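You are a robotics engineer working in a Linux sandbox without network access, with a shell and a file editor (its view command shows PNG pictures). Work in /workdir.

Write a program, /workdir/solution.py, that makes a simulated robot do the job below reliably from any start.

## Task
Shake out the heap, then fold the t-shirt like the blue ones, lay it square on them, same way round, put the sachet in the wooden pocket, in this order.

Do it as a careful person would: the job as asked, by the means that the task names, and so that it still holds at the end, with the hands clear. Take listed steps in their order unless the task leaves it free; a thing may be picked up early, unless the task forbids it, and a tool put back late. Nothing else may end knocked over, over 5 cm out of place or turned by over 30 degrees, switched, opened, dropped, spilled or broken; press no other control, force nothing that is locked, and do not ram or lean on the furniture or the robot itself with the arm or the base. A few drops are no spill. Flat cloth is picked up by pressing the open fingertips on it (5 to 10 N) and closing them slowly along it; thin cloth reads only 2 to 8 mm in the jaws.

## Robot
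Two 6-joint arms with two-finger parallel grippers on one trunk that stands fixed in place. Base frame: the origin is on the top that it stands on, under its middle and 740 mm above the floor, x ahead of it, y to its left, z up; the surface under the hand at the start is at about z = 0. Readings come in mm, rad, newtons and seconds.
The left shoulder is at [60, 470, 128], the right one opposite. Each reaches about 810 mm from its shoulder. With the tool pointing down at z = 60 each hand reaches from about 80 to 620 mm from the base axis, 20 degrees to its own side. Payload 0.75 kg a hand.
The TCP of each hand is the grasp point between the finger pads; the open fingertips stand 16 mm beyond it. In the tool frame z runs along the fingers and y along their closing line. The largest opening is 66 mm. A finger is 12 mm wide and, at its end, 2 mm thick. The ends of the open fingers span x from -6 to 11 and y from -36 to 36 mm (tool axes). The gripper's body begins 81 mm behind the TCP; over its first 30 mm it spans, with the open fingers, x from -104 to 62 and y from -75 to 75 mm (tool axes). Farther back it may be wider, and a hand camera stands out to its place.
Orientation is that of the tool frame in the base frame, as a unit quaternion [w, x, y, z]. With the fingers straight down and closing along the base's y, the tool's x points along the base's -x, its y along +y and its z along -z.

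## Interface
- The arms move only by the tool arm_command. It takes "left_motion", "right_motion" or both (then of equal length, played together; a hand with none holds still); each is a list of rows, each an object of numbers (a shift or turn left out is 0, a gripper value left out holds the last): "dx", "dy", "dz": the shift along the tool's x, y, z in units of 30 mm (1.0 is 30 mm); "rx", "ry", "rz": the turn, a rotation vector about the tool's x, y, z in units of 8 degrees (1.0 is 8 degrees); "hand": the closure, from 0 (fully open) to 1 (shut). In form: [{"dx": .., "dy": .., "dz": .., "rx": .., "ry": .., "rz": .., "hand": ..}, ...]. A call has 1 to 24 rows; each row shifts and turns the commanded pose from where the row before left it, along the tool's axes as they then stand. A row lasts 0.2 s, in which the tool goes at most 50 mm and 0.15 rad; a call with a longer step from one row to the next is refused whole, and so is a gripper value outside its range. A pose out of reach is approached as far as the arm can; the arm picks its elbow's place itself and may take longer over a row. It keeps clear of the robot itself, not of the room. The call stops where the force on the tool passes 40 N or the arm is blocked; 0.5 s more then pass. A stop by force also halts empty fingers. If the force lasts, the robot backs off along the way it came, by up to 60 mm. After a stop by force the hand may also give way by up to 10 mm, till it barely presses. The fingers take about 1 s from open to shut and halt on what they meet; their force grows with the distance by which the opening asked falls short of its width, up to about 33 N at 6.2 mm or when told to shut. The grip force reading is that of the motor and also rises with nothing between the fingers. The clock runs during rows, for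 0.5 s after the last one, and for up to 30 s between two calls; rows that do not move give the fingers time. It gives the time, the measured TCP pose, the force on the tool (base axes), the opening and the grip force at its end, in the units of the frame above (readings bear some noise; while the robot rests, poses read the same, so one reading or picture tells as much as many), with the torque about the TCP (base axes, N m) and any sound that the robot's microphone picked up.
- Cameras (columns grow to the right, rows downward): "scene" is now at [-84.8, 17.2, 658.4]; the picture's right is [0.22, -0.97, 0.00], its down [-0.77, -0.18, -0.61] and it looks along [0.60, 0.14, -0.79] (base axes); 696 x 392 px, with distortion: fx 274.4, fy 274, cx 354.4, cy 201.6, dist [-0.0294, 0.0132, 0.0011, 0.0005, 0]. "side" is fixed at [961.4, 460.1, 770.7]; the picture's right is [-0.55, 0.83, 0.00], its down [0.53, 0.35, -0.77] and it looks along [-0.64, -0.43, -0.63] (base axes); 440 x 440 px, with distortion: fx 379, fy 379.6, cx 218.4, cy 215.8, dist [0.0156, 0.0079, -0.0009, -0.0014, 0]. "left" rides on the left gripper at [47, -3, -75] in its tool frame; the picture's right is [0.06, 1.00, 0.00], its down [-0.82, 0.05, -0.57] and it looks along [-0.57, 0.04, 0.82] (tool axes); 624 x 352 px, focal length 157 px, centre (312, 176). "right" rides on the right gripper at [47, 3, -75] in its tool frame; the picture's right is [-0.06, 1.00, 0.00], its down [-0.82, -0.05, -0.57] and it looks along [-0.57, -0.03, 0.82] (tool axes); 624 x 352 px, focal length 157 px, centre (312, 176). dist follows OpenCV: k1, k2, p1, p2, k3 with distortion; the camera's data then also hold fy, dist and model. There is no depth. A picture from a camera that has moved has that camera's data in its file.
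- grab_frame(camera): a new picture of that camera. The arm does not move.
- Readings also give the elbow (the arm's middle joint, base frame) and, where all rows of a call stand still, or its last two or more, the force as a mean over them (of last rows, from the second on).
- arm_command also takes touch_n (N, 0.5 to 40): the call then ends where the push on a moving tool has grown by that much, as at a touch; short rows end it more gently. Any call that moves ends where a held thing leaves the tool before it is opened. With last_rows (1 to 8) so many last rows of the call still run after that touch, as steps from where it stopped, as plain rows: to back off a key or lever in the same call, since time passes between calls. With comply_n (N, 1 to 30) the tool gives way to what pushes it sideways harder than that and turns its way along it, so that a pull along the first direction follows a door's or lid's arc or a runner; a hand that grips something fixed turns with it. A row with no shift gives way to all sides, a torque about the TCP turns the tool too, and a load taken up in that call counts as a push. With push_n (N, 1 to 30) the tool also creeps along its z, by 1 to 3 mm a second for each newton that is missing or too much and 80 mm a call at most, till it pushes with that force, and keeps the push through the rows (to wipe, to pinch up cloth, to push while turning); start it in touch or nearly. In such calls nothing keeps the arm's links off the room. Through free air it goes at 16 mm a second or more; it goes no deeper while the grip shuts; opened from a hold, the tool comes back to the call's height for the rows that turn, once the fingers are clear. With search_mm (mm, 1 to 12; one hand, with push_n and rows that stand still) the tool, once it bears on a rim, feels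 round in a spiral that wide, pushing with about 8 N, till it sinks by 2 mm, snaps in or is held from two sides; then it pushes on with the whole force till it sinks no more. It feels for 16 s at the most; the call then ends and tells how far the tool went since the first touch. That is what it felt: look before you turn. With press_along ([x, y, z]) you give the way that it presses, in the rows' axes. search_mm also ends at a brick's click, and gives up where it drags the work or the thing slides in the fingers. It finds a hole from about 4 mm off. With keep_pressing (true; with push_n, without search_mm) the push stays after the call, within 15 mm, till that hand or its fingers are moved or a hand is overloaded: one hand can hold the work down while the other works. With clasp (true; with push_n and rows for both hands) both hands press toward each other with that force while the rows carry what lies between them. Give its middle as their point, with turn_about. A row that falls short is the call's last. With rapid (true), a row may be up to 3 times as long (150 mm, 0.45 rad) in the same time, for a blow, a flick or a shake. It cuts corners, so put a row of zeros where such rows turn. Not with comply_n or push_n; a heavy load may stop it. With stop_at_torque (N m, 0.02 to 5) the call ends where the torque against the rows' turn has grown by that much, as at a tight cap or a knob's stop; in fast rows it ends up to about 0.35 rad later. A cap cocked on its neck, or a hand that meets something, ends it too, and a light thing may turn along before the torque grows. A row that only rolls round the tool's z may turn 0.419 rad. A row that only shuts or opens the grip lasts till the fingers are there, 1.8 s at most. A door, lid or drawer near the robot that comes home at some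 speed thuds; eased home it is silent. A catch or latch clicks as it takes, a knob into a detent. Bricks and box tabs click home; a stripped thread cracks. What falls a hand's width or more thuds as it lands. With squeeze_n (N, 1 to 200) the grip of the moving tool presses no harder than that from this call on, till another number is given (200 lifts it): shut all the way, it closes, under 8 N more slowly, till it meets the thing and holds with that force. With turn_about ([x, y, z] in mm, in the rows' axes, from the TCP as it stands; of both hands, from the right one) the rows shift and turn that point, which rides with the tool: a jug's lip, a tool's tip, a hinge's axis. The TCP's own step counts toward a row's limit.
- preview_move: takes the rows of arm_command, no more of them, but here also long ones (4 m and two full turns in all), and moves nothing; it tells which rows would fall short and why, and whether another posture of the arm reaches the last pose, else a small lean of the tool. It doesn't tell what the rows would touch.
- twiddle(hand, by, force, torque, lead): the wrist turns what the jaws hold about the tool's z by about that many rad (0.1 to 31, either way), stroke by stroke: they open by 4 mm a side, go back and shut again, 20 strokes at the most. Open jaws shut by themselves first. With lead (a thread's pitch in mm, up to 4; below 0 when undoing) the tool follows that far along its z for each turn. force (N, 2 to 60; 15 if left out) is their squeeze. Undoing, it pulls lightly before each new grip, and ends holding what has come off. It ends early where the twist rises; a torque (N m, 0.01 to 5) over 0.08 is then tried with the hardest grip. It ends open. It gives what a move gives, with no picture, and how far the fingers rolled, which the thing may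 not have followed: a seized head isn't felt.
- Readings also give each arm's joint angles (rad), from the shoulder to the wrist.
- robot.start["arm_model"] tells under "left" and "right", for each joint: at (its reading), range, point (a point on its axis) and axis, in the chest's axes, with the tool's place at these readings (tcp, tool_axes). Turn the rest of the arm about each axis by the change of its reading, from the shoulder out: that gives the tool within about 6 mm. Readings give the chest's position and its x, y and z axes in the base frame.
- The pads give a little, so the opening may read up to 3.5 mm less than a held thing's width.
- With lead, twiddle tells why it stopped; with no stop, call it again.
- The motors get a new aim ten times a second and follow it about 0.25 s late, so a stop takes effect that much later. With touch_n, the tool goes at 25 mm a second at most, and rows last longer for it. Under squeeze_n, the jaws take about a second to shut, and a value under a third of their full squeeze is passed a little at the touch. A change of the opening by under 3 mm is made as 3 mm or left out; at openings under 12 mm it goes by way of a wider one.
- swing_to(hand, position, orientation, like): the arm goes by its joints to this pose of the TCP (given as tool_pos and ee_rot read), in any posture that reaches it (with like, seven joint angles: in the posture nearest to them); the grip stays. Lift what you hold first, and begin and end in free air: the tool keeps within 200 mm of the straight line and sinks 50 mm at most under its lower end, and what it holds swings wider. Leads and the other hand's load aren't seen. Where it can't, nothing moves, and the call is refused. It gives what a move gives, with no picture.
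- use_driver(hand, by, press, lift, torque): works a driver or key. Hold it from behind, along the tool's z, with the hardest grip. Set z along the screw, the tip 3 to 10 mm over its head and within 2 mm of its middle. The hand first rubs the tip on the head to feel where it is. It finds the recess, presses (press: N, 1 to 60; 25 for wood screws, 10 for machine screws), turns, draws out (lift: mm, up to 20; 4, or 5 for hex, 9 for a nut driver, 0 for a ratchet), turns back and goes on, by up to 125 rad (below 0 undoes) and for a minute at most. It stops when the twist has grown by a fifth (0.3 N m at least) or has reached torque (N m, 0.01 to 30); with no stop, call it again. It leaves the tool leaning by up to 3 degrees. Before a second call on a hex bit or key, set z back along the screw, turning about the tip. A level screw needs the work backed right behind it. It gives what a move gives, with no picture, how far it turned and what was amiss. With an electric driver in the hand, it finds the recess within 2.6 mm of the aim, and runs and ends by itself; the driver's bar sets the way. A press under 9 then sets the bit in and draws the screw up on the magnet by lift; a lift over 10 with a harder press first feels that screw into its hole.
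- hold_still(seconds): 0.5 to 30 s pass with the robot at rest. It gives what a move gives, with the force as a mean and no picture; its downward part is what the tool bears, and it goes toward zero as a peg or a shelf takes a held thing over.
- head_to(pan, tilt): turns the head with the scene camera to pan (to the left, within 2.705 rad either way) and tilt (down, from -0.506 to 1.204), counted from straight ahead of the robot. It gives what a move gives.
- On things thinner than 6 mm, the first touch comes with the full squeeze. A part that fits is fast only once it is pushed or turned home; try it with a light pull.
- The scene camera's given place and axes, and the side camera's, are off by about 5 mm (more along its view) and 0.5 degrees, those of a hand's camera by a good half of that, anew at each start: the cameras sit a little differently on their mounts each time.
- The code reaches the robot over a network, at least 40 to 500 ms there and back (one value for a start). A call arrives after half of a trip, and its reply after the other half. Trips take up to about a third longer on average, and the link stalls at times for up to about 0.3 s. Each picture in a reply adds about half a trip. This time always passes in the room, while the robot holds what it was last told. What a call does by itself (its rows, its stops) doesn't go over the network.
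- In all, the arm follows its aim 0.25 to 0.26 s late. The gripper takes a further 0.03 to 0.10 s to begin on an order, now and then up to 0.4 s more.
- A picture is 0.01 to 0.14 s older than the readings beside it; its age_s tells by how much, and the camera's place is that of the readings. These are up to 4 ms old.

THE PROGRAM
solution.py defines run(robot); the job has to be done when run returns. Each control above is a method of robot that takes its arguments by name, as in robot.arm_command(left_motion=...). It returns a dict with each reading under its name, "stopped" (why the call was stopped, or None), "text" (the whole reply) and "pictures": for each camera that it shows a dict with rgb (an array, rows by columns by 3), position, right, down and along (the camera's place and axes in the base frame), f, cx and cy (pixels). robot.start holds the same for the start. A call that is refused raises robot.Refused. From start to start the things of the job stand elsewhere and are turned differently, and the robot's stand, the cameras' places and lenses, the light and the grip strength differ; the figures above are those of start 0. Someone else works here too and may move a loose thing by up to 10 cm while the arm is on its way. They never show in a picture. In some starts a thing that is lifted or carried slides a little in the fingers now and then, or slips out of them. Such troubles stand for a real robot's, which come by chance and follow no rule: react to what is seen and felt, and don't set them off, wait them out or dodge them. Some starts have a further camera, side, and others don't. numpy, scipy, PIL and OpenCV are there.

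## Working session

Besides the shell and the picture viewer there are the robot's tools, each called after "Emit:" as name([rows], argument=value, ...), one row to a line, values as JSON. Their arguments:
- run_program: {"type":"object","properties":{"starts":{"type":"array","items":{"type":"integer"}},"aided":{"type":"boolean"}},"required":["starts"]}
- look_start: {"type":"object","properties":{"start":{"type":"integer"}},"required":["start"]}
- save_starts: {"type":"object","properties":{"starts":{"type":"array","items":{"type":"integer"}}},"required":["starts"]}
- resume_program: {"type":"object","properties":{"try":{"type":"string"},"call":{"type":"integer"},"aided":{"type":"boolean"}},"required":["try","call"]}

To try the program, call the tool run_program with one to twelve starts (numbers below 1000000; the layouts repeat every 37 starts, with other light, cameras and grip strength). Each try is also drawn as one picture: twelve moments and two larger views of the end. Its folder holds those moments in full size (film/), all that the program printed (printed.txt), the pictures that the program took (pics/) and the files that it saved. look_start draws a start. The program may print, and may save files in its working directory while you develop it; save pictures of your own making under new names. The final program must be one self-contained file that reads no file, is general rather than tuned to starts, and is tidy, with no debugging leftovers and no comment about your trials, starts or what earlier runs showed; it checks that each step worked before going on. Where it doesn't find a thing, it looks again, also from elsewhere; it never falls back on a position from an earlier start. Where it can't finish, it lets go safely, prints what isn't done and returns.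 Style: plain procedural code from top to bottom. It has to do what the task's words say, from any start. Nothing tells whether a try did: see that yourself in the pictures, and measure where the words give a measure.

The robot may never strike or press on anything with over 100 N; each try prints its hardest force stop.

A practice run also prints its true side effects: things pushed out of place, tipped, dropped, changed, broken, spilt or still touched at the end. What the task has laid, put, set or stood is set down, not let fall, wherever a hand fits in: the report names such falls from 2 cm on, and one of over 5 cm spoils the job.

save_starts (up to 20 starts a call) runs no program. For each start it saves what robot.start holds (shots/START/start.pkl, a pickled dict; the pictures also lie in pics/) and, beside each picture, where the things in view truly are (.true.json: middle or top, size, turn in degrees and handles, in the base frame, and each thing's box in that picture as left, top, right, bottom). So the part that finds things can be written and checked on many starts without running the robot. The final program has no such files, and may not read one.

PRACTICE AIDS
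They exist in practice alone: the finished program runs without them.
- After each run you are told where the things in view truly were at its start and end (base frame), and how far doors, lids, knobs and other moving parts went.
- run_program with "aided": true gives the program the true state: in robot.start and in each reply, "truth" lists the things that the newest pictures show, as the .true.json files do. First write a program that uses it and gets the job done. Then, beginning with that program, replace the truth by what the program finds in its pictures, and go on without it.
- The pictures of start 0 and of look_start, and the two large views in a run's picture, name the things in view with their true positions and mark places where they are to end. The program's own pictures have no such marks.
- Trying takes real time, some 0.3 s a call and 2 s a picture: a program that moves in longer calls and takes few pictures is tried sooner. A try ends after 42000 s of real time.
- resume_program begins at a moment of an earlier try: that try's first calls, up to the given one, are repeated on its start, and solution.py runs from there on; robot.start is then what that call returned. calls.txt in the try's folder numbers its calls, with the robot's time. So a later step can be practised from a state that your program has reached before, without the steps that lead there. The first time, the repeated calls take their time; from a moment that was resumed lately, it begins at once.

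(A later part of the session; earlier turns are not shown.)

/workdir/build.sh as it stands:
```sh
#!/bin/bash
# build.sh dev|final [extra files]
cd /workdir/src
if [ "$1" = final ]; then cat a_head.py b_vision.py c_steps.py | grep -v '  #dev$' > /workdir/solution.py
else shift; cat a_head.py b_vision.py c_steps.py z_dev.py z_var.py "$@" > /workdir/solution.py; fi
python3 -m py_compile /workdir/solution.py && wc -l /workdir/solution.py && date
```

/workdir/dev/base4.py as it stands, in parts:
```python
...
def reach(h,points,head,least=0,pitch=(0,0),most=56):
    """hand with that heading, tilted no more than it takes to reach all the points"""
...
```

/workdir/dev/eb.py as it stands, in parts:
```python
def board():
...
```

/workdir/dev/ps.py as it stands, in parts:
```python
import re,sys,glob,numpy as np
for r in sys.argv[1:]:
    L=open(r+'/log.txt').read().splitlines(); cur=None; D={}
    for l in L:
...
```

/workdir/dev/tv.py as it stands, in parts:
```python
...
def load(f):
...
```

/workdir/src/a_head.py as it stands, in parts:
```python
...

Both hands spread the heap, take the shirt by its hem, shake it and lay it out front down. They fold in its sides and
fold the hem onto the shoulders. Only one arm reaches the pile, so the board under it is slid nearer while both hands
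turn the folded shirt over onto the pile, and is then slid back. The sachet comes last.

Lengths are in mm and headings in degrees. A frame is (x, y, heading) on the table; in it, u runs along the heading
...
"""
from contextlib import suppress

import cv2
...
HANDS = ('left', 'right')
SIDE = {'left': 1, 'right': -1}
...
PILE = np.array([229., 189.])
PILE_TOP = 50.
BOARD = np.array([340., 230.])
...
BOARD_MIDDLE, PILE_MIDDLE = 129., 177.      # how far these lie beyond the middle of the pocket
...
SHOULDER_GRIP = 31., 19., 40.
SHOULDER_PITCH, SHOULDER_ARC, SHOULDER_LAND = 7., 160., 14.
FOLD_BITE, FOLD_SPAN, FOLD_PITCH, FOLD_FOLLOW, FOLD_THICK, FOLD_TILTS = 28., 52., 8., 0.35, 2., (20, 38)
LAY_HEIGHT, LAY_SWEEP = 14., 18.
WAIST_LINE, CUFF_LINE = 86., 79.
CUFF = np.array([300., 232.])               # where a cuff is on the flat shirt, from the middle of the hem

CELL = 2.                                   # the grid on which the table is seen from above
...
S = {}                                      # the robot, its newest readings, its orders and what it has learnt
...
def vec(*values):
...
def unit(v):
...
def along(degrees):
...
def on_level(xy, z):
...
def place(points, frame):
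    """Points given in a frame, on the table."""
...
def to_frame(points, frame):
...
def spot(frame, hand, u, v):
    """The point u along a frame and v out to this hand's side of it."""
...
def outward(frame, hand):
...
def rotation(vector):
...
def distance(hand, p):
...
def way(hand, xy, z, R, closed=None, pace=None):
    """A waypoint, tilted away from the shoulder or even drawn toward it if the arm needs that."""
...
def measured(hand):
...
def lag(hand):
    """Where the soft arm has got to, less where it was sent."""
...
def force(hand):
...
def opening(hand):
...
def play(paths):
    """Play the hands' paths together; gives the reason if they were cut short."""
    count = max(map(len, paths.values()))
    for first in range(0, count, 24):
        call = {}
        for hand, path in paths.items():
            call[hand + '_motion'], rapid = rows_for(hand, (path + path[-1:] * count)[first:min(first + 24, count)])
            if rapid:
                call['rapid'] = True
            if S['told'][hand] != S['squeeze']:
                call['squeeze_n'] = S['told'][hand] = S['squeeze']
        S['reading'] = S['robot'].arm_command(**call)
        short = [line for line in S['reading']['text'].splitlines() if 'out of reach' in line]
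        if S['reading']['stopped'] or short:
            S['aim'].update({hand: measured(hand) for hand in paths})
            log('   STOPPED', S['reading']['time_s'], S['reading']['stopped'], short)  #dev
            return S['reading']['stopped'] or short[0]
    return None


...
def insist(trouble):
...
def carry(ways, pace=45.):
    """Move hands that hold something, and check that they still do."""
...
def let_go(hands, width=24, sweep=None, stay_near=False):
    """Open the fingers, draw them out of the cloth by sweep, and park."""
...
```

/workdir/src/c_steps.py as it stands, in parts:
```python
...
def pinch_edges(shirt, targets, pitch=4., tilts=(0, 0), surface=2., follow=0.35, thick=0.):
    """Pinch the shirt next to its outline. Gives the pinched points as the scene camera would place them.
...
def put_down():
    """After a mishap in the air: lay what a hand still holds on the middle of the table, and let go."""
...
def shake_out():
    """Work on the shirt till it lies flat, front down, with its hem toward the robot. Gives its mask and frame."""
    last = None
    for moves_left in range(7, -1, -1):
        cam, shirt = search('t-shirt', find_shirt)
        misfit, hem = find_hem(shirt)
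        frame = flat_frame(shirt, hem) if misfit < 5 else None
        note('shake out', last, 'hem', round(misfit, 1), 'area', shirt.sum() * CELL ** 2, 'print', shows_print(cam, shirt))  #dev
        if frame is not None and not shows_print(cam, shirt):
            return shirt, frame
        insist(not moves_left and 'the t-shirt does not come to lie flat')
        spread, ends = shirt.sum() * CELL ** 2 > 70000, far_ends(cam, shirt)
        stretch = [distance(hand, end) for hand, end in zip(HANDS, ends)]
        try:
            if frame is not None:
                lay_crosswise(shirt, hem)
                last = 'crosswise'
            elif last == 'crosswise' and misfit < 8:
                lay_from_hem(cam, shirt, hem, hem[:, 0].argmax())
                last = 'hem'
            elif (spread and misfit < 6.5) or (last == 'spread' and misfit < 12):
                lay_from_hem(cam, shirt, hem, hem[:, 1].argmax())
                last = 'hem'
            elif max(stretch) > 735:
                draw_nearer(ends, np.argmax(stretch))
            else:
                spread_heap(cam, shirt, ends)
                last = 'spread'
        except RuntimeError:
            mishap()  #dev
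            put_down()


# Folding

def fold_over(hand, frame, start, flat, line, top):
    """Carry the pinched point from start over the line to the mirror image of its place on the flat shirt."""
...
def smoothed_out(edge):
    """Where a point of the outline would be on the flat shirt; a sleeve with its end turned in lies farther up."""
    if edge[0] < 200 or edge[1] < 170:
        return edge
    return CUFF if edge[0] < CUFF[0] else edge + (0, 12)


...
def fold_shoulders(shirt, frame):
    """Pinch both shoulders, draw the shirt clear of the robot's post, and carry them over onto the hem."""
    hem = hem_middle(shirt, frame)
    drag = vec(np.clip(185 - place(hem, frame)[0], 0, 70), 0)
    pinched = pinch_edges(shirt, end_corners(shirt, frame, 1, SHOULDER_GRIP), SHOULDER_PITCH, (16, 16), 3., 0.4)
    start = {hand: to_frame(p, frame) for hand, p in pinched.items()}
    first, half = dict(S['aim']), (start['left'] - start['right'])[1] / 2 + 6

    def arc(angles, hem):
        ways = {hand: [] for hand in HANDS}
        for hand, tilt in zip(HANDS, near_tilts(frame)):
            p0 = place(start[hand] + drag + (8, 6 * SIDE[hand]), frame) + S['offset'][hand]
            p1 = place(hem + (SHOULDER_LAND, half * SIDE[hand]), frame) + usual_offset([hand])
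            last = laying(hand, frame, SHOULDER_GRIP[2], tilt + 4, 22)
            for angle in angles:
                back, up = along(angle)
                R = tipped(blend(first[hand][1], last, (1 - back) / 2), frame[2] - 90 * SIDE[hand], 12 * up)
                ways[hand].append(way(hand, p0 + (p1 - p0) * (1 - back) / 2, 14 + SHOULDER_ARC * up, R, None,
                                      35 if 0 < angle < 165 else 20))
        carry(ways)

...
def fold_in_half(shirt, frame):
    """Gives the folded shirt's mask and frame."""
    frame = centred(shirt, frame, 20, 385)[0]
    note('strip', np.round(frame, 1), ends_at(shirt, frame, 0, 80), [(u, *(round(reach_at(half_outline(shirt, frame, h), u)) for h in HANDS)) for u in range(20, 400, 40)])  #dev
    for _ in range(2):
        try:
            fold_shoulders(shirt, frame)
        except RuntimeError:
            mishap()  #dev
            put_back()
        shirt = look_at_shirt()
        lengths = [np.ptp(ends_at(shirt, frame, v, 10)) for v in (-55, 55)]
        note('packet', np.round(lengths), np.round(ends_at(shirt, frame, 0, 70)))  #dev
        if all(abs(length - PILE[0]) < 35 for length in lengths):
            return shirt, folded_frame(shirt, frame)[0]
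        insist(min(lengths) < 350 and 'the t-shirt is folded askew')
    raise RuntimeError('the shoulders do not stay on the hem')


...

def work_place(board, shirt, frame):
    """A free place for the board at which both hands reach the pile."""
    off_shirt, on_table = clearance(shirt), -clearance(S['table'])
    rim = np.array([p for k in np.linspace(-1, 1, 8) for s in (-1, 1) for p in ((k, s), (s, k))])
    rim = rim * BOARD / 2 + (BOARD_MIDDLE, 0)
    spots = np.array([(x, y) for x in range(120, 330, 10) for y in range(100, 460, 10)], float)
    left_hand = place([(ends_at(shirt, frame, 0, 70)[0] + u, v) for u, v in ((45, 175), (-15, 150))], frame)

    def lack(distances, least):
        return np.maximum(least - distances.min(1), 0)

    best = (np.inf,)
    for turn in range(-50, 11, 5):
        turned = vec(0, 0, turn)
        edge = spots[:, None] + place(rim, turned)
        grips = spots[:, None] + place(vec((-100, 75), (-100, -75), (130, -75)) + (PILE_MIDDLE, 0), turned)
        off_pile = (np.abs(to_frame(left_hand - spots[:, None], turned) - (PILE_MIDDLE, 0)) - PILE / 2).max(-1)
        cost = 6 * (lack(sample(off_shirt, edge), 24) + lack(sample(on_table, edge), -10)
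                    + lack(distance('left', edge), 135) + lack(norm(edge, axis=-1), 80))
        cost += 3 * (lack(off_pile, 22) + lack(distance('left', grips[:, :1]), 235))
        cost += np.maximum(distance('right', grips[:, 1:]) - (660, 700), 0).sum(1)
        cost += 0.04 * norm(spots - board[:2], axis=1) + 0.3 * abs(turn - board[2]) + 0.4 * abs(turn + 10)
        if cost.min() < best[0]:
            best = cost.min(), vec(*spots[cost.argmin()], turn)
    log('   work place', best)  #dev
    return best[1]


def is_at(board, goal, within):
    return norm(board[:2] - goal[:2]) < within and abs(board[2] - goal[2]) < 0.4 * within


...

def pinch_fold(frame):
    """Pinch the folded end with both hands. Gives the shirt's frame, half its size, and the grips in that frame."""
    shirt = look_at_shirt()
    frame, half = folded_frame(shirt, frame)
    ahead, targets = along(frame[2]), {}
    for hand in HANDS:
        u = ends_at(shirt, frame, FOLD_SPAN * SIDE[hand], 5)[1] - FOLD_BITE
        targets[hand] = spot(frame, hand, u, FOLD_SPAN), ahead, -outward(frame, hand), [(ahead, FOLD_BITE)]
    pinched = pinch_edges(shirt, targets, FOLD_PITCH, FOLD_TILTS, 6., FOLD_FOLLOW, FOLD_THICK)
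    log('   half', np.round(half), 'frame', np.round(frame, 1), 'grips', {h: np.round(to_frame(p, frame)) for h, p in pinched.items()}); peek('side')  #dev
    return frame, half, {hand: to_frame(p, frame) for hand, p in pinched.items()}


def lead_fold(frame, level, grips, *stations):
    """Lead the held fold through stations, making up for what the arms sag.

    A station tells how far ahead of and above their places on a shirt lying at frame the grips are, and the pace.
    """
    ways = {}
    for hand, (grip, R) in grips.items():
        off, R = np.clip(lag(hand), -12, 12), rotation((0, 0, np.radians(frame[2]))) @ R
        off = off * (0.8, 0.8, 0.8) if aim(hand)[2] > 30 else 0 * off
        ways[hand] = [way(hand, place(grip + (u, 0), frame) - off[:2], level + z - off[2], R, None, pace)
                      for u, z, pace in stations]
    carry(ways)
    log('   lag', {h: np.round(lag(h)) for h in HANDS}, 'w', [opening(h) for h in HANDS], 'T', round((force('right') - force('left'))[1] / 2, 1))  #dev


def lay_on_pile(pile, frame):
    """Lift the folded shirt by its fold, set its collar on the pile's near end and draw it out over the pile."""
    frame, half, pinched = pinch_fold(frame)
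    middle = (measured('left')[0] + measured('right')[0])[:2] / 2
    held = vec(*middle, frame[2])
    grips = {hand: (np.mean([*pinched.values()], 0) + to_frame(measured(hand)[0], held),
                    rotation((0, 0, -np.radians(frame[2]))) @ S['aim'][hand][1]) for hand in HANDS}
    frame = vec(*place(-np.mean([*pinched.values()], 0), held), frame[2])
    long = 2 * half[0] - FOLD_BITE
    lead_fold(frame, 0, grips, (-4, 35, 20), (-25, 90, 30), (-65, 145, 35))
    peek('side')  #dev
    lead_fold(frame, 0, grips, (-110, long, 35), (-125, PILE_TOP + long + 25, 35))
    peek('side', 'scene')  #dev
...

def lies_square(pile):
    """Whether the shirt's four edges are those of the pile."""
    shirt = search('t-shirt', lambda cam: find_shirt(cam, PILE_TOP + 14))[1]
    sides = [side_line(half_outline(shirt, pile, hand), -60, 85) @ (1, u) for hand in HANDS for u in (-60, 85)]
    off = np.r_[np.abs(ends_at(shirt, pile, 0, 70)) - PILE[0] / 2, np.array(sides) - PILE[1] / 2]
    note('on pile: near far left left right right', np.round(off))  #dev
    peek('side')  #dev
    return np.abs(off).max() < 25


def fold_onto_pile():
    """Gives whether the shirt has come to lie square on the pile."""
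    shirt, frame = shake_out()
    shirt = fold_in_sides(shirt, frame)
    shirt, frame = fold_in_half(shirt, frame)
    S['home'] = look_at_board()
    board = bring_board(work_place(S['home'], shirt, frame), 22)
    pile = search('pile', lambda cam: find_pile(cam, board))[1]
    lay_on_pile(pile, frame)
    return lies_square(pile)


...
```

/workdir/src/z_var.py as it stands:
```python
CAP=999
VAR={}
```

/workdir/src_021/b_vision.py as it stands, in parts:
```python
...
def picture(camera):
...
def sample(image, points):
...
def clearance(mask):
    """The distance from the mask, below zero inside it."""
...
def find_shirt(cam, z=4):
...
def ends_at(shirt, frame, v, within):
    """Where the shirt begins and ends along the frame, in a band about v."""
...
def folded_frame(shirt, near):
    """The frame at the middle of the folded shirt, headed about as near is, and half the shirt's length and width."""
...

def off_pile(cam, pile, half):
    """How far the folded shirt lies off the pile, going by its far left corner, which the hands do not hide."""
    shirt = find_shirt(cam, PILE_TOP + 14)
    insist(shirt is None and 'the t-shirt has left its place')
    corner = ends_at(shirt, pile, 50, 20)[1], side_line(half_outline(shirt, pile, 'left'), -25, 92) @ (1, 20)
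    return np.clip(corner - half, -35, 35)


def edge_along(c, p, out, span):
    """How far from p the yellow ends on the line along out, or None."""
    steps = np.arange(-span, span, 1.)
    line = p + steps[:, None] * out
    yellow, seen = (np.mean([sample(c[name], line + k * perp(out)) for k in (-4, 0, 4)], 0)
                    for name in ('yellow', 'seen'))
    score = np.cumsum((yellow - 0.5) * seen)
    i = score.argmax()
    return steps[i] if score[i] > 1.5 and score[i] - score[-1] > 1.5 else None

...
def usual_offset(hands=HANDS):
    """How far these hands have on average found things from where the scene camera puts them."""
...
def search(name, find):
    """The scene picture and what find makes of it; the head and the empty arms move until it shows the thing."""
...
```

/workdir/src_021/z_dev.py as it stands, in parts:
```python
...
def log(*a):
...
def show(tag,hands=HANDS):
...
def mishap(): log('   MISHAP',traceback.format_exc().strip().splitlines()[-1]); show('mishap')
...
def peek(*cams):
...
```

```bash
cd /workdir && cp -r src src_023 && python3 - <<'E'
import re
def sub(f,a,b):
    s=open(f).read(); assert s.count(a)==1,(f,a,s.count(a)); open(f,'w').write(s.replace(a,b))
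A,B,C='src/a_head.py','src/b_vision.py','src/c_steps.py'
sub(A,'''Both hands spread the heap, take the shirt by its hem, shake it and lay it out front down. They fold in its sides and
fold the hem onto the shoulders. Only one arm reaches the pile, so the board under it is slid nearer while both hands
turn the folded shirt over onto the pile, and is then slid back. The sachet comes last.
''','''Both hands spread the heap, take the shirt by its hem, shake it and lay it out front down. They fold in its sides and
carry the shoulders over the hem. Only one arm reaches the pile, so the board under it is slid nearer while both hands
lift the folded shirt onto the pile, and is then slid back. The sachet comes last.
''')
sub(A,'from contextlib import suppress\n','import re\nfrom contextlib import suppress\n')
sub(A,'''SHOULDER_PITCH, SHOULDER_ARC, SHOULDER_LAND = 7., 160., 14.
FOLD_BITE, FOLD_SPAN, FOLD_PITCH, FOLD_FOLLOW, FOLD_THICK, FOLD_TILTS = 28., 52., 8., 0.35, 2., (20, 38)
LAY_HEIGHT, LAY_SWEEP = 14., 18.
WAIST_LINE, CUFF_LINE = 86., 79.
CUFF = np.array([300., 232.])               # where a cuff is on the flat shirt, from the middle of the hem
''','''FOLD_BITE, FOLD_SPAN = 31., 52.             # grips on the last fold: how far in from it, and how far off the middle
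WAIST_LINE, CUFF_LINE = 86., 80.            # how far off the middle the sides are folded
PAST_HEM = 34.                              # how far the shoulders are carried past the hem, to give the pile's length
CUFF = np.array([300., 232.])               # where a cuff is on the flat shirt, from the middle of the hem
''')
sub(A,'''    count = max(map(len, paths.values()))
    for first in range(0, count, 24):
        call = {}
''','''    count, first = max(map(len, paths.values())), 0
    while first < count:
        call = {}
''')
sub(A,'''        short = [line for line in S['reading']['text'].splitlines() if 'out of reach' in line]
        if S['reading']['stopped'] or short:
            S['aim'].update({hand: measured(hand) for hand in paths})
            log('   STOPPED', S['reading']['time_s'], S['reading']['stopped'], short)  #dev
            return S['reading']['stopped'] or short[0]
    return None
''','''        stopped, text = S['reading']['stopped'], S['reading']['text']
        short = np.array(re.findall(r'out of reach.*\\(row (\\d+).*short by ([\\d.]+) mm and ([\\d.]+) rad', text), float)
        if stopped or 'out of reach' in text:
            S['aim'].update({hand: measured(hand) for hand in paths})
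            log('   STOPPED', S['reading']['time_s'], stopped, [l for l in text.splitlines() if 'out of reach' in l])  #dev
            if stopped or len(short) == 0 or (short[:, 1:] > (10, 0.15)).any():
                return stopped or 'a place is out of reach'
        first += int(short[0, 0]) if len(short) else 24
    return None
''')
sub(A,'''"""Play the hands' paths together; gives the reason if they were cut short."""''','''"""Play the hands' paths together; gives the reason if they were cut short. A row may fall a little short."""''')
# shake out
sub(C,'''        stretch = [distance(hand, end) for hand, end in zip(HANDS, ends)]
        try:
''','''        stretch = [distance(hand, end) for hand, end in zip(HANDS, ends)]
        if hem is None or max(map(distance, HANDS, hem[np.argsort(-hem[:, 1])])) > 735 or last == 'mishaps':
            misfit = np.inf
        try:
''')
sub(C,'''            mishap()  #dev
            put_down()


# Folding
''','''            mishap()  #dev
            put_down()
            last, troubled = 'mishaps' if troubled else last, not troubled


# Folding
''')
sub(C,'''    last = None
    for moves_left''','''    last, troubled = None, False
    for moves_left''')
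sub(C,'''    return CUFF if edge[0] < CUFF[0] else edge + (0, 12)
''','''    return edge + (min(26, norm(CUFF - edge)) * unit(CUFF - edge) if edge[0] < CUFF[0] else (0, 12))
''')
sub(C,'''and carry them over onto the hem."""''','''and carry them over the hem."""''')
sub(C,'np.clip(185 - place(hem, frame)[0], 0, 70)','np.clip(207 - place(hem, frame)[0], 0, 100)')
sub(C,'SHOULDER_GRIP), SHOULDER_PITCH, (16, 16), 3., 0.4)','SHOULDER_GRIP), 7., (16, 16), 3., 0.4)')
sub(C,'hem + (SHOULDER_LAND, half','hem + (-PAST_HEM, half')
sub(C,'14 + SHOULDER_ARC * up','14 + 165 * up')
sub(C,'''        if all(abs(length - PILE[0]) < 35 for length in lengths):''','''        if all(-25 < length - PILE[0] < 55 for length in lengths):''')
s=open(C).read()
a=s.index('def work_place'); b=s.index('def is_at')
s=s[:a]+'''def work_place(board, shirt):
    """A free place for the board at which both hands reach the pile."""
    off_shirt, on_table = clearance(shirt), -clearance(S['table'])
    rim = np.array([p for k in np.linspace(-1, 1, 8) for s in (-1, 1) for p in ((k, s), (s, k))])
    rim = rim * BOARD / 2 + (BOARD_MIDDLE, 0)
    spots = np.array([(x, y) for x in range(120, 330, 10) for y in range(100, 460, 10)], float)

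    def lack(distances, least):
        return np.maximum(least - distances.min(1), 0)

    best = (np.inf,)
    for turn in range(-50, 11, 5):
        edge = spots[:, None] + place(rim, vec(0, 0, turn))
        grips = spots[:, None] + place(vec((-140, 1), (130, -1)) * (1, FOLD_SPAN) + (PILE_MIDDLE, 0), vec(0, 0, turn))
        cost = 6 * (lack(sample(off_shirt, edge), 26) + lack(sample(on_table, edge), -10)
                    + lack(distance('left', edge), 135) + lack(norm(edge, axis=-1), 80))
        cost += 3 * lack(distance('left', grips[:, :1]), 235) + np.maximum(distance('right', grips[:, 1]) - 710, 0)
        cost += 0.04 * norm(spots - board[:2], axis=1) + 0.3 * abs(turn - board[2]) + 0.4 * abs(turn + 10)
        if cost.min() < best[0]:
            best = cost.min(), vec(*spots[cost.argmin()], turn)
    log('   work place', best)  #dev
    return best[1]


'''+s[b:]
a=s.index('def pinch_fold'); b=s.index('def lies_square')
s=s[:a]+'''def pinch_fold(frame):
    """Pinch all layers at the last fold. Gives the shirt's frame, the hands' poses in it, and the length that hangs."""
    shirt = search('t-shirt', lambda cam: find_shirt(cam, 20))[1]
    frame, half = folded_frame(shirt, frame)
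    ahead, targets = along(frame[2]), {}
    for hand in HANDS:
        u = ends_at(shirt, frame, FOLD_SPAN * SIDE[hand], 5)[1] - FOLD_BITE
        targets[hand] = spot(frame, hand, u, FOLD_SPAN), ahead, -outward(frame, hand), [(ahead, FOLD_BITE)]
    pinched = pinch_edges(shirt, targets, 8., FOLD_TILTS, 6., thick=3.4)
    log('   half', np.round(half), 'frame', np.round(frame, 1), 'grips', {h: np.round(to_frame(p, frame)) for h, p in pinched.items()}); peek('side')  #dev
    shift = np.mean([measured(hand)[0][:2] - pinched[hand] for hand in HANDS], 0)
    frame = frame + on_level(shift, 0)
    grips = {hand: (to_frame(measured(hand)[0], frame) + (0, 2 * SIDE[hand]),
                    rotation((0, 0, -np.radians(frame[2]))) @ S['aim'][hand][1]) for hand in HANDS}
    return frame, grips, 2 * half[0] - FOLD_BITE + 8


def lead_fold(frame, level, grips, *stations):
    """Lead the held fold through stations: how far ahead of and above its place on a shirt at frame, and the pace."""
    turn = rotation((0, 0, np.radians(frame[2])))
    carry({hand: [way(hand, place(grip + (u, 0), frame), level + z, turn @ R, None, pace) for u, z, pace in stations]
           for hand, (grip, R) in grips.items()})
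    log('   lag', {h: np.round(lag(h)) for h in HANDS}, 'w', [opening(h) for h in HANDS], 'T', round((force('right') - force('left'))[1] / 2, 1))  #dev


def lay_on_pile(pile, frame):
    """Lift the folded shirt by its fold, set its collar on the pile's near end and draw it out over the pile."""
    goal = pile + on_level(usual_offset(), 0)
    frame, grips, long = pinch_fold(frame)
    slope = [(-long - 5, long - 12, 20), (45 - long, long - 45, 28), (105 - long, long - 95, 28), (-45, 55, 28)]
    lead_fold(frame, 0, grips, (-4, 35, 20), (-25, 90, 28), (-65, 150, 30), (-110, long, 30),
              (-125, PILE_TOP + long + 25, 30))
    peek('side')  #dev
    for tries_left in (2, 1, 0):
        log('   hang pile', np.round(pile, 1), 'goal', np.round(goal, 1))  #dev
        lead_fold(goal, PILE_TOP, grips, (-long - 22, long + 22, 30))
        peek('side')  #dev
        lead_fold(goal, PILE_TOP, grips, *slope, (-12, 30, 20), (0, 18, 12))
        off = off_pile(picture('scene'), pile)
        show('set'); log('   off', np.round(off)); peek('side')  #dev
        goal = vec(*place(-off, goal), goal[2])
        if not tries_left or (off[0] < 7 and abs(off[1]) < 9):
            break
        lead_fold(vec(*place(off, goal), goal[2]), PILE_TOP, grips, *slope[:0:-1], (-long, long + 22, 28))
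    lead_fold(goal, PILE_TOP, grips, (0, 14, 10))
    peek('scene')  #dev
    let_go(HANDS, 28, dict.fromkeys(HANDS, 18 * along(pile[2])))


'''+s[b:]
s=s.replace("work_place(S['home'], shirt, frame)","work_place(S['home'], shirt)")
open(C,'w').write(s)
sub(A,'WAIST_LINE, CUFF_LINE','FOLD_TILTS = 14, 40                         # the hands lean apart there to clear each other\nWAIST_LINE, CUFF_LINE')
s=open(B).read()
a=s.index('def off_pile'); b=s.index('def edge_along')
s=s[:a]+'''def off_pile(cam, pile):
    """How far the folded shirt lies ahead of and left of the pile; its fold is shorter while the fingers hold it."""
    shirt = find_shirt(cam, PILE_TOP + 12)
    insist(shirt is None and 'the t-shirt has left its place')
    return np.clip(to_frame(folded_frame(shirt, pile)[0], pile) + (8, 0), -45, 45)


'''+s[b:]
open(B,'w').write(s)
E
sed -i 's/^X=.*/X=dict(FOLD_SPAN=48.)/' src/x_exp.py
sed -i 's/(0,55),(10,94),(218,94)\],vec(W\[.x.\]\[0\]+np.clip(175-W\["x"\]\[0\],0,60)-10/(0,55),(25,94),(240,94)],vec(W["x"][0]+np.clip(200-W["x"][0],0,93)-62/' dev/dry7.py
./build.sh dev && time python3 dev/dry7.py 0 3 4 6 9 13 21 27 35 2>&1 | cut -c1-330
```

```text
1484 /workdir/solution.py
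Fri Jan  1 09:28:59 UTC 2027
== 0 t=209 ['put_in_pocket:209'] {'pile': (12, 'spread_heap', 10), 'table': (25, 'pinch_fold', 129), 'pole': (34, 'fold_shoulders', 108), 'hands': (23, 'pinch_fold', 124)}
== 3 t=205 ['put_in_pocket:205'] {'pile': (12, 'pinch_fold', 127), 'table': (26, 'pinch_fold', 128), 'pole': (31, 'fold_shoulders', 107), 'hands': (23, 'pinch_fold', 123)}
== 4 t=206 ['put_in_pocket:205'] {'pile': (16, 'pinch_fold', 128), 'table': (25, 'pinch_fold', 128), 'pole': (34, 'fold_shoulders', 107), 'hands': (23, 'pinch_fold', 123)}
== 6 t=206 ['put_in_pocket:206'] {'pile': (17, 'pinch_fold', 128), 'table': (26, 'pinch_fold', 128), 'pole': (28, 'fold_shoulders', 107), 'hands': (22, 'pinch_fold', 123)}
== 9 t=209 ['put_in_pocket:209'] {'pile': (14, 'pinch_fold', 129), 'table': (16, 'spread_heap', 9), 'pole': (44, 'fold_shoulders', 107), 'hands': (22, 'pinch_fold', 124)}
== 13 t=210 ['put_in_pocket:210'] {'pile': (16, 'pinch_fold', 130), 'table': (25, 'pinch_fold', 130), 'pole': (35, 'fold_shoulders', 108), 'hands': (23, 'pinch_fold', 125)}
== 21 t=207 ['put_in_pocket:207'] {'pile': (23, 'spread_heap', 9), 'table': (26, 'pinch_fold', 128), 'pole': (24, 'fold_shoulders', 108), 'hands': (23, 'pinch_fold', 123)}
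== 27 t=210 ['put_in_pocket:210'] {'pile': (15, 'pinch_fold', 130), 'table': (13, 'spread_heap', 11), 'pole': (34, 'fold_shoulders', 108), 'hands': (23, 'pinch_fold', 125)}
== 35 t=209 ['put_in_pocket:208'] {'pile': (14, 'pinch_fold', 129), 'table': (25, 'pinch_fold', 129), 'pole': (45, 'fold_shoulders', 106), 'hands': (23, 'pinch_fold', 124)}
real	1m37.217s
user	2m35.644s
sys	0m18.025s
```

```bash
cd /workdir && ./build.sh dev x_exp.py
```

```text
1497 /workdir/solution.py
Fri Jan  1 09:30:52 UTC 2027
```

Emit:
resume_program(try="021_start3", call=83, aided=true)

```text
start 3: the program ran to its end; ended at 166 s after 22 calls; force stops 0; side effects: linen board was pushed out of place; picture: runs/024_start3/film.png
truly, at the start (base frame, mm): yellow t-shirt middle [445.0, -11.0, 32.0], its own corners (two of the hem, then the upper outer ends) [[524.0, -4.0, 1.0], [452.0, -15.0, 1.0], [393.0, 86.0, 1.0], [503.0, -86.0, 1.0]], the middle of its top edge [361.0, 9.0, 5.0], 20% lying open; sachet middle [458.0, -435.0, 11.0], turned 1.0 degrees; wooden pocket top [272.0, 281.0, 8.0], turned 101.0 degrees; folded blue t-shirt middle [446.0, 313.0, 39.0], turned 102.0 degrees; linen board middle [398.0, 306.0, 13.0], turned 101.0 degrees; folded blue t-shirt middle [442.0, 312.0, 18.0], turned 101.0 degrees
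truly, at the end (base frame, mm): yellow t-shirt middle [368.0, 187.0, 63.0], its own corners (two of the hem, then the upper outer ends) [[252.0, 170.0, 58.0], [269.0, 248.0, 60.0], [309.0, 182.0, 60.0], [420.0, 121.0, 59.0]], the middle of its top edge [263.0, 198.0, 57.0], 27% lying open; sachet middle [458.0, -435.0, 11.0], turned 1.0 degrees; wooden pocket top [193.0, 220.0, 8.0], turned 81.0 degrees; linen board middle [320.0, 200.0, 13.0], turned 81.0 degrees; folded blue t-shirt middle [368.0, 190.0, 39.0], turned 82.0 degrees; folded blue t-shirt middle [367.0, 202.0, 18.0], turned 81.0 degrees
```

```bash
cd /workdir; cat runs/024_start3/log.txt | cut -c1-400; python3 dev/rs.py runs/024_start3
```

```text
layout 12 None
   match left [ 0. -8.] miss 0.039
   edge left 2.0
   match right [-10. -16.] miss 0.047
   edge right 2.0
   lag {'left': array([ 1.6, -0.3,  8. ]), 'right': array([5.2, 1.8, 6.7])} F {'left': np.float64(2.9), 'right': np.float64(1.8)}
[down] t=146.2
    l tip=[368.6   2.9   7.6] err=[ 3.9 -2.2 12.2] F=[1.2, -1.6, 4.7] w=40.9 g=0.6
    r tip=[ 361.2 -100.4   11. ] err=[6.3 2.9 8.2] F=[1.0, 0.7, 3.9] w=40.4 g=0.1
[down] t=147.3
    l tip=[369.    0.6   4.9] err=[ 4.3 -4.4 18.7] F=[2.2, -1.0, 13.3] w=41.1 g=1.2
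    r tip=[362.1 -99.    8.2] err=[ 7.1  4.4 12.8] F=[1.9, -0.4, 9.8] w=40.7 g=1.0
[pinch] t=149.3
    l tip=[357.6  -1.9   7.3] err=[12.8 -6.4 23.9] F=[8.3, -7.9, 15.7] w=6.7 g=27.3
    r tip=[352.6 -97.1   9. ] err=[16.1  6.8 16.7] F=[8.0, 2.8, 15.7] w=6.5 g=27.5
   half [110.  89.] frame [270.7 -39.4   1.7] grips {'left': array([78., 48.]), 'right': array([ 79., -48.])}
   lag {'left': array([-2.,  1.,  3.]), 'right': array([  2.,   1., -13.])} w [6.0, 6.4] T -3.2
   hang pile [363.6 198.2  -8.4] goal [363.9 186.4  -8.4]
   lag {'left': array([ 3., -3., -2.]), 'right': array([ 4., -3., -2.])} w [6.0, 6.3] T -3.3
   lag {'left': array([-4., -0.,  3.]), 'right': array([1., 2., 6.])} w [6.0, 6.3] T -0.2
[set] t=159.6
    l tip=[448.2 223.1  71.2] err=[-4.3 -0.3  3.2] F=[-6.6, 2.2, 0.3] w=6.0 g=27.0
    r tip=[431.5 128.3  74. ] err=[1.2 1.7 6. ] F=[2.3, 1.9, 2.6] w=6.3 g=27.4
   off [-2.  1.]
   lag {'left': array([-4.,  0.,  4.]), 'right': array([0., 1., 1.])} w [6.0, 6.3] T -6.5
      truth {'centre': [368.0, 187.0, 63.0], 'corners': [[249.0, 115.0, 62.0], [434.0, 95.0, 60.0], [458.0, 252.0, 68.0], [276.0, 302.0, 61.0]], 'top_z': 91.0, 'own_corners': [[252.0, 170.0, 57.0], [269.0, 249.0, 61.0], [310.0, 182.0, 60.0], [421.0, 121.0, 57.0]], 'lies_open': 0.25, 'neck': [264.0, 198.0, 57.0]}
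== 165.4 on pile: near far left left right right [  6. -10.  14. -10.  13. -11.]
      truth {'centre': [368.0, 187.0, 63.0], 'corners': [[248.0, 114.0, 61.0], [450.0, 102.0, 63.0], [472.0, 247.0, 62.0], [276.0, 303.0, 60.0]], 'top_z': 86.0, 'own_corners': [[252.0, 170.0, 58.0], [269.0, 248.0, 60.0], [309.0, 182.0, 60.0], [420.0, 121.0, 59.0]], 'lies_open': 0.27, 'neck': [263.0, 198.0, 57.0]}
       [{'centre': [458.0, -435.0, 11.0], 'yaw': 1.0, 'tilt': 0}, {'top': [193.0, 220.0, 8.0], 'yaw': 81.0}, {'centre': [368.0, 190.0, 39.0], 'yaw': 82.0, 'tilt': 0}, {'centre': [367.0, 202.0, 18.0], 'yaw': 81.0, 'tilt': 0}]
end 165.4
```

View /workdir/view/m.png

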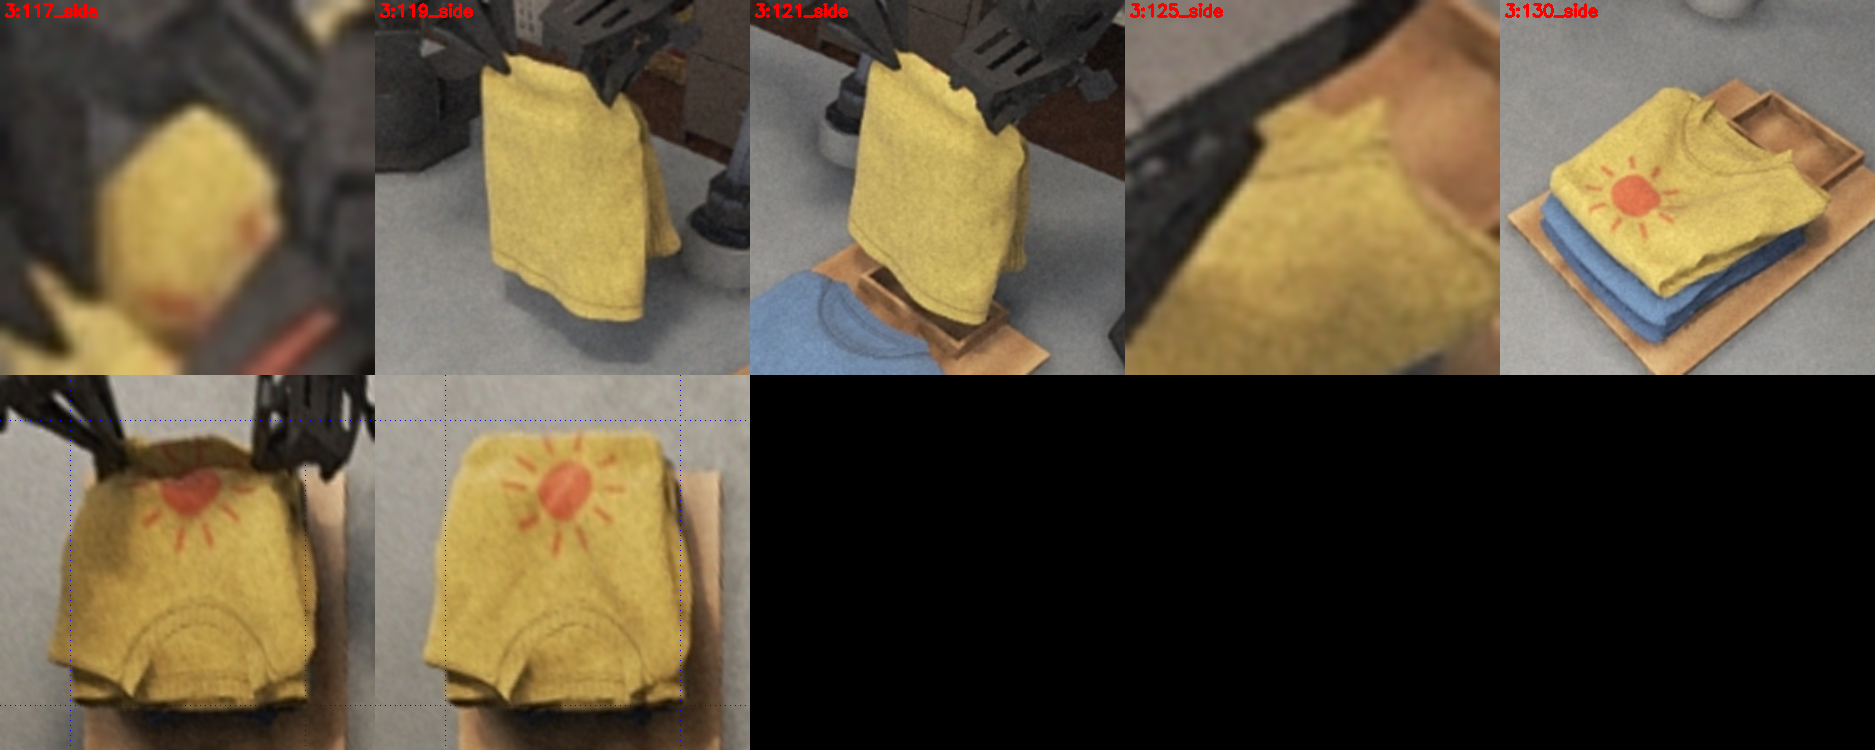

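```bash
cd /workdir && ls shots/30 shots/30/pics; python3 - <<'E'
import json,cv2,numpy as np,glob
for t in json.load(open(glob.glob('shots/30/pics/*scene.true.json')[0])) if True else []: print(t)
a=cv2.imread(glob.glob('shots/30/pics/*_scene.png')[0]); a=cv2.resize(a,None,fx=1.6,fy=1.6,interpolation=cv2.INTER_CUBIC)
s=glob.glob('shots/30/pics/*_side.png')
if s:
    b=cv2.imread(s[0]); b=cv2.resize(b,(a.shape[0],a.shape[0]),interpolation=cv2.INTER_CUBIC); a=np.hstack([a,b])
cv2.imwrite('view/m.png',a)
E
ls -d runs/*_start30; tail -20 $(ls -d runs/*_start30 | tail -1)/log.txt | cut -c1-250
```

```text
shots/30:
pics
start.pkl

shots/30/pics:
000_left.json
000_left.png
000_left.true.json
000_right.json
000_right.png
000_right.true.json
000_scene.json
000_scene.png
000_scene.true.json
000_side.json
000_side.png
000_side.true.json
time_s
things
runs/007_start30
runs/010_start30
runs/012_start30
    r p=[ 194.3 -424.5  278.5] err=[-0.7 -2.2 -1.5] ang=[ 1.1 -0.2 -0.2] F=[1.1, 0.6, -0.2] w=53.7 g=0.1
   unreachable? left [424. 361.  62.] [-0.2869323   0.1989777   1.88710275 -0.00642741  1.05094737 -3.04899544]
   unreachable? left [424. 361.  99.] [-0.2869323   0.14533404  1.82520703 -0.00606751  1.1664845  -3.04980138]
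   unreachable? left [400. 369. 141.] [-0.28670841  0.0221513   1.83796166 -0.00582926  1.27691191 -3.0502758 ]
   STOPPED None ['left hand out of reach, approached as far as the arm can: row 6 (row 6: joint 6 at its end (1 is at the shoulder); short by 20.0 mm and 0.244 rad)']
sachet [431. 366. 130.] in pocket frame -9 -128 {'name': 'sachet', 'centre': [420.0, 362.0, 19.0], 'size': [64.0, 42.0, 22.0], 'yaw': 144.0, 'tilt': 0, 'foot_top_z': [8.0, 30.0]}
   STOPPED None ['left hand out of reach, approached as far as the arm can: row 1 (row 1: joint 6 at its end (1 is at the shoulder); short by 6.0 mm and 0.262 rad)']
[failed] t=111.1 stop=None
    l p=[396.9 367.1 141.3] err=[0. 0. 0.] ang=[0. 0. 0.] F=[0.5, -0.9, -2.4] w=65.7 g=0.1
    r p=[ 194.3 -424.5  278.5] err=[-0.7 -2.2 -1.5] ang=[ 1.1 -0.2 -0.2] F=[0.4, 0.7, 0.2] w=53.7 g=0.1
   STOPPED None ['left hand out of reach, approached as far as the arm can: row 11 (row 11: joint 6 at its end (1 is at the shoulder); short by 13.0 mm and 0.192 rad)']
sachet [431. 366. 129.] in pocket frame -9 -128 {'name': 'sachet', 'centre': [420.0, 362.0, 19.0], 'size': [64.0, 42.0, 22.0], 'yaw': 144.0, 'tilt': 0, 'foot_top_z': [8.0, 30.0]}
   STOPPED None ['left hand out of reach, approached as far as the arm can: row 1 (row 1: joint 6 at its end (1 is at the shoulder); short by 9.0 mm and 0.244 rad)']
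[failed] t=115.4 stop=None
    l p=[358.5 382.6 188.5] err=[0. 0. 0.] ang=[0. 0. 0.] F=[2.2, -1.1, 0.5] w=65.7 g=0.1
    r p=[ 194.3 -424.5  278.6] err=[-0.7 -2.2 -1.4] ang=[ 1.1 -0.2 -0.2] F=[0.9, -0.8, -0.3] w=53.7 g=0.0
   unreachable? left [358. 383. 196.] [-0.27054045 -0.67053094  2.54481971 -0.07422088  0.30448038 -3.06531617]
   unreachable? left [358. 383. 234.] [-0.27054045 -0.70745472  2.43664993 -0.051206    0.44929927 -3.09000329]
   STOPPED None ['left hand out of reach, approached as far as the arm can: row 6 (row 6: joint 6 at its end (1 is at the shoulder); short by 12.0 mm and 0.227 rad)']
stowed False
```

View /workdir/view/m.png

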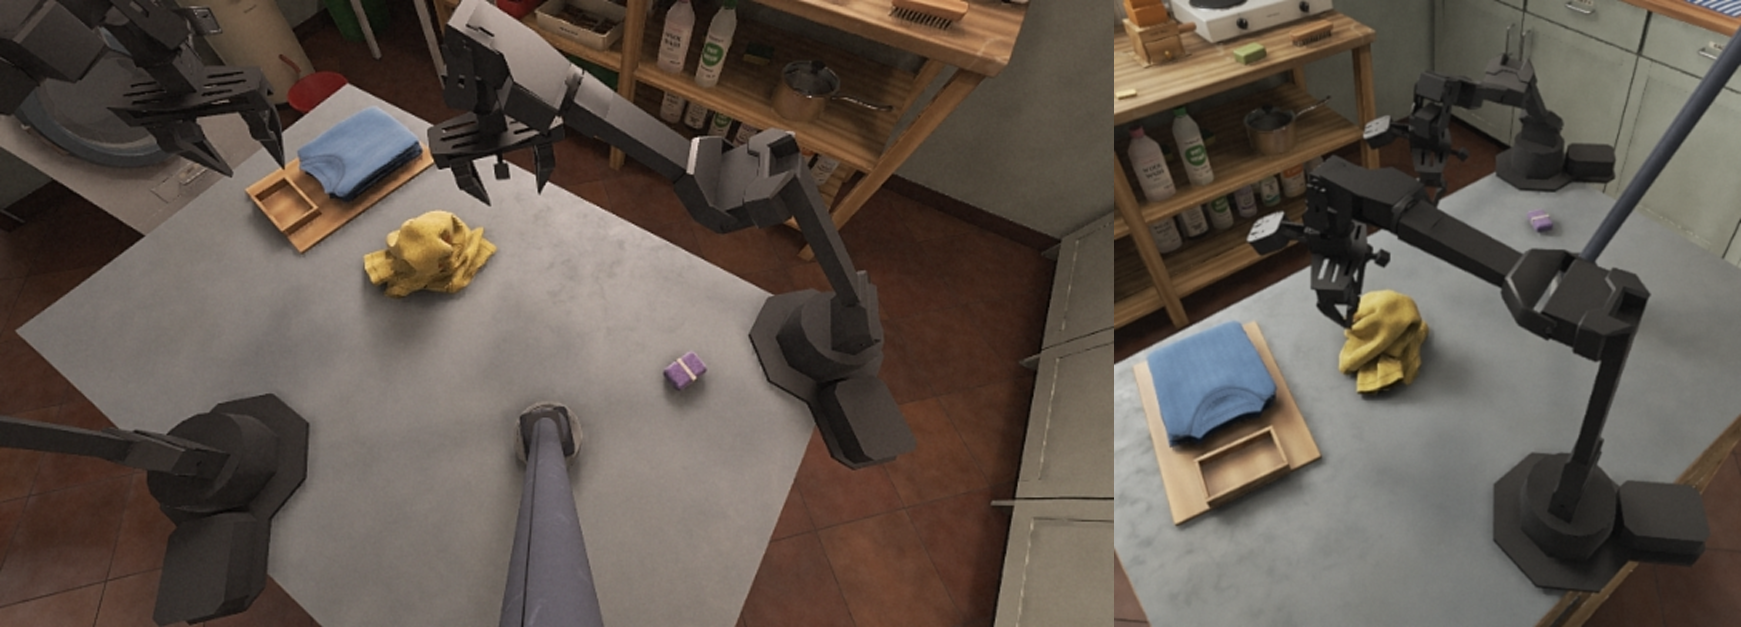

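```bash
cd /workdir && sed -i 's/FOLD_BITE, FOLD_SPAN = 31., 52. /FOLD_BITE, FOLD_SPAN = 31., 48. /' src/a_head.py && echo 'CAP=280; VAR={}' > src/z_var.py && ./build.sh dev && time K='reach,STOP,MISHAP,Trace,not found,MISSED,place' python3 dev/dry7.py 26 28 29 30 32 33 34 36 2>&1 | cut -c1-260
```

```text
1483 /workdir/solution.py
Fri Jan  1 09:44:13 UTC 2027
== 26 t=208 ['put_in_pocket:208'] {'pile': (15, 'pinch_fold', 128), 'table': (26, 'pinch_fold', 129), 'pole': (21, 'fold_shoulders', 108), 'hands': (22, 'pinch_fold', 125)}
       place [165. -55.] room 47
       place [120. -90.] room 27
       work place (np.float64(7.895879250132086), array([210., 180., -10.]))
== 28 t=223 ['put_in_pocket:223'] {'pile': (18, 'pinch_fold', 142), 'table': (25, 'pinch_fold', 143), 'pole': (34, 'fold_shoulders', 120), 'hands': (22, 'pinch_fold', 138)}
       place [165. -55.] room 76
       place [120. -55.] room 35
       work place (np.float64(14.429010376204404), array([150., 230., -10.]))
== 29 t=209 ['put_in_pocket:208'] {'pile': (17, 'pinch_fold', 127), 'table': (25, 'pinch_fold', 129), 'pole': (35, 'fold_shoulders', 108), 'hands': (22, 'pinch_fold', 126)}
       place [165. -55.] room 89
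       place [120. -55.] room 45
       work place (np.float64(14.715853047201662), array([150., 230., -10.]))
== 30 t=216 ['put_in_pocket:216'] {'pile': (16, 'pinch_fold', 129), 'table': (24, 'pinch_fold', 129), 'pole': (26, 'fold_shoulders', 107), 'hands': (22, 'lead_fold', 135), 'joint right': (-1, 'lead_fold', 135), 'q': [1.26, 0.73, 0.37, 0.05, 1.34, 0.15]}
       place [145.  45.] room 24
       place [95. 45.] room 9
       work place (np.float64(53.9863471193105), array([320., 400., -50.]))
       unreachable? right [297. 344. 283.] None
       unreachable? right [307. 331. 249.] None
       unreachable? right [311. 327. 283.] None
== 32 t=209 ['put_in_pocket:208'] {'pile': (18, 'pinch_fold', 129), 'table': (25, 'pinch_fold', 129), 'pole': (35, 'fold_shoulders', 107), 'hands': (22, 'pinch_fold', 125)}
       place [165. -55.] room 120
       place [120. -55.] room 83
       work place (np.float64(12.957316238009593), array([150., 230., -10.]))
== 33 t=206 ['put_in_pocket:206'] {'pile': (19, 'pinch_fold', 126), 'table': (26, 'pinch_fold', 127), 'pole': (30, 'fold_shoulders', 107), 'hands': (22, 'pinch_fold', 122)}
       place [165. -55.] room 49
       place [120. -65.] room 25
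       work place (np.float64(5.901539037908878), array([160., 220., -10.]))
== 34 t=207 ['put_in_pocket:207'] {'pile': (4, 'spread_heap', 8), 'table': (26, 'pinch_fold', 128), 'pole': (21, 'fold_shoulders', 108), 'hands': (19, 'pinch_fold', 123)}
       place [165. -55.] room 39
       place [120. -95.] room 24
       work place (np.float64(6.474364579243116), array([160., 220., -10.]))
== 36 t=206 ['put_in_pocket:206'] {'pile': (18, 'pinch_fold', 127), 'table': (25, 'pinch_fold', 127), 'pole': (34, 'fold_shoulders', 107), 'hands': (22, 'pinch_fold', 122)}
       place [165. -55.] room 81
       place [120. -55.] room 28
       work place (np.float64(8.82774720795496), array([150., 230., -10.]))
real	1m11.723s
user	2m4.519s
sys	0m12.557s
```

```bash
cd /workdir && python3 - <<'E'
def sub(f,a,b):
    s=open(f).read(); assert s.count(a)==1,(f,a,s.count(a)); open(f,'w').write(s.replace(a,b))
C='src/c_steps.py'
sub(C,'''        grips = spots[:, None] + place(vec((-140, 1), (130, -1)) * (1, FOLD_SPAN) + (PILE_MIDDLE, 0), vec(0, 0, turn))
''','''        grips = spots[:, None] + place([(40, FOLD_SPAN), (40, -FOLD_SPAN), (305, -FOLD_SPAN)], vec(0, 0, turn))
''')
sub(C,'''        cost += 3 * lack(distance('left', grips[:, :1]), 235) + np.maximum(distance('right', grips[:, 1]) - 710, 0)
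''','''        cost += 3 * lack(distance('left', grips[:, :1]), 235)
        cost += np.maximum(distance('right', grips[:, 1:]) - (740, 710), 0).sum(1)
''')
E
./build.sh dev && K='reach,STOP,MISHAP,Trace,not found,MISSED,work place' python3 dev/dry7.py 30 28 2>&1 | cut -c1-260; cp -r src src_025
```

```text
1484 /workdir/solution.py
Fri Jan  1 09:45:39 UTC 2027
== 30 t=212 ['put_in_pocket:212'] {'pile': (14, 'pinch_fold', 129), 'table': (24, 'pinch_fold', 129), 'pole': (26, 'fold_shoulders', 107), 'hands': (22, 'pinch_fold', 124)}
       work place (np.float64(133.82118589963997), array([320., 320., -30.]))
== 28 t=223 ['put_in_pocket:223'] {'pile': (18, 'pinch_fold', 142), 'table': (25, 'pinch_fold', 143), 'pole': (34, 'fold_shoulders', 120), 'hands': (22, 'pinch_fold', 138)}
       work place (np.float64(13.661381551566864), array([150., 230., -10.]))
```

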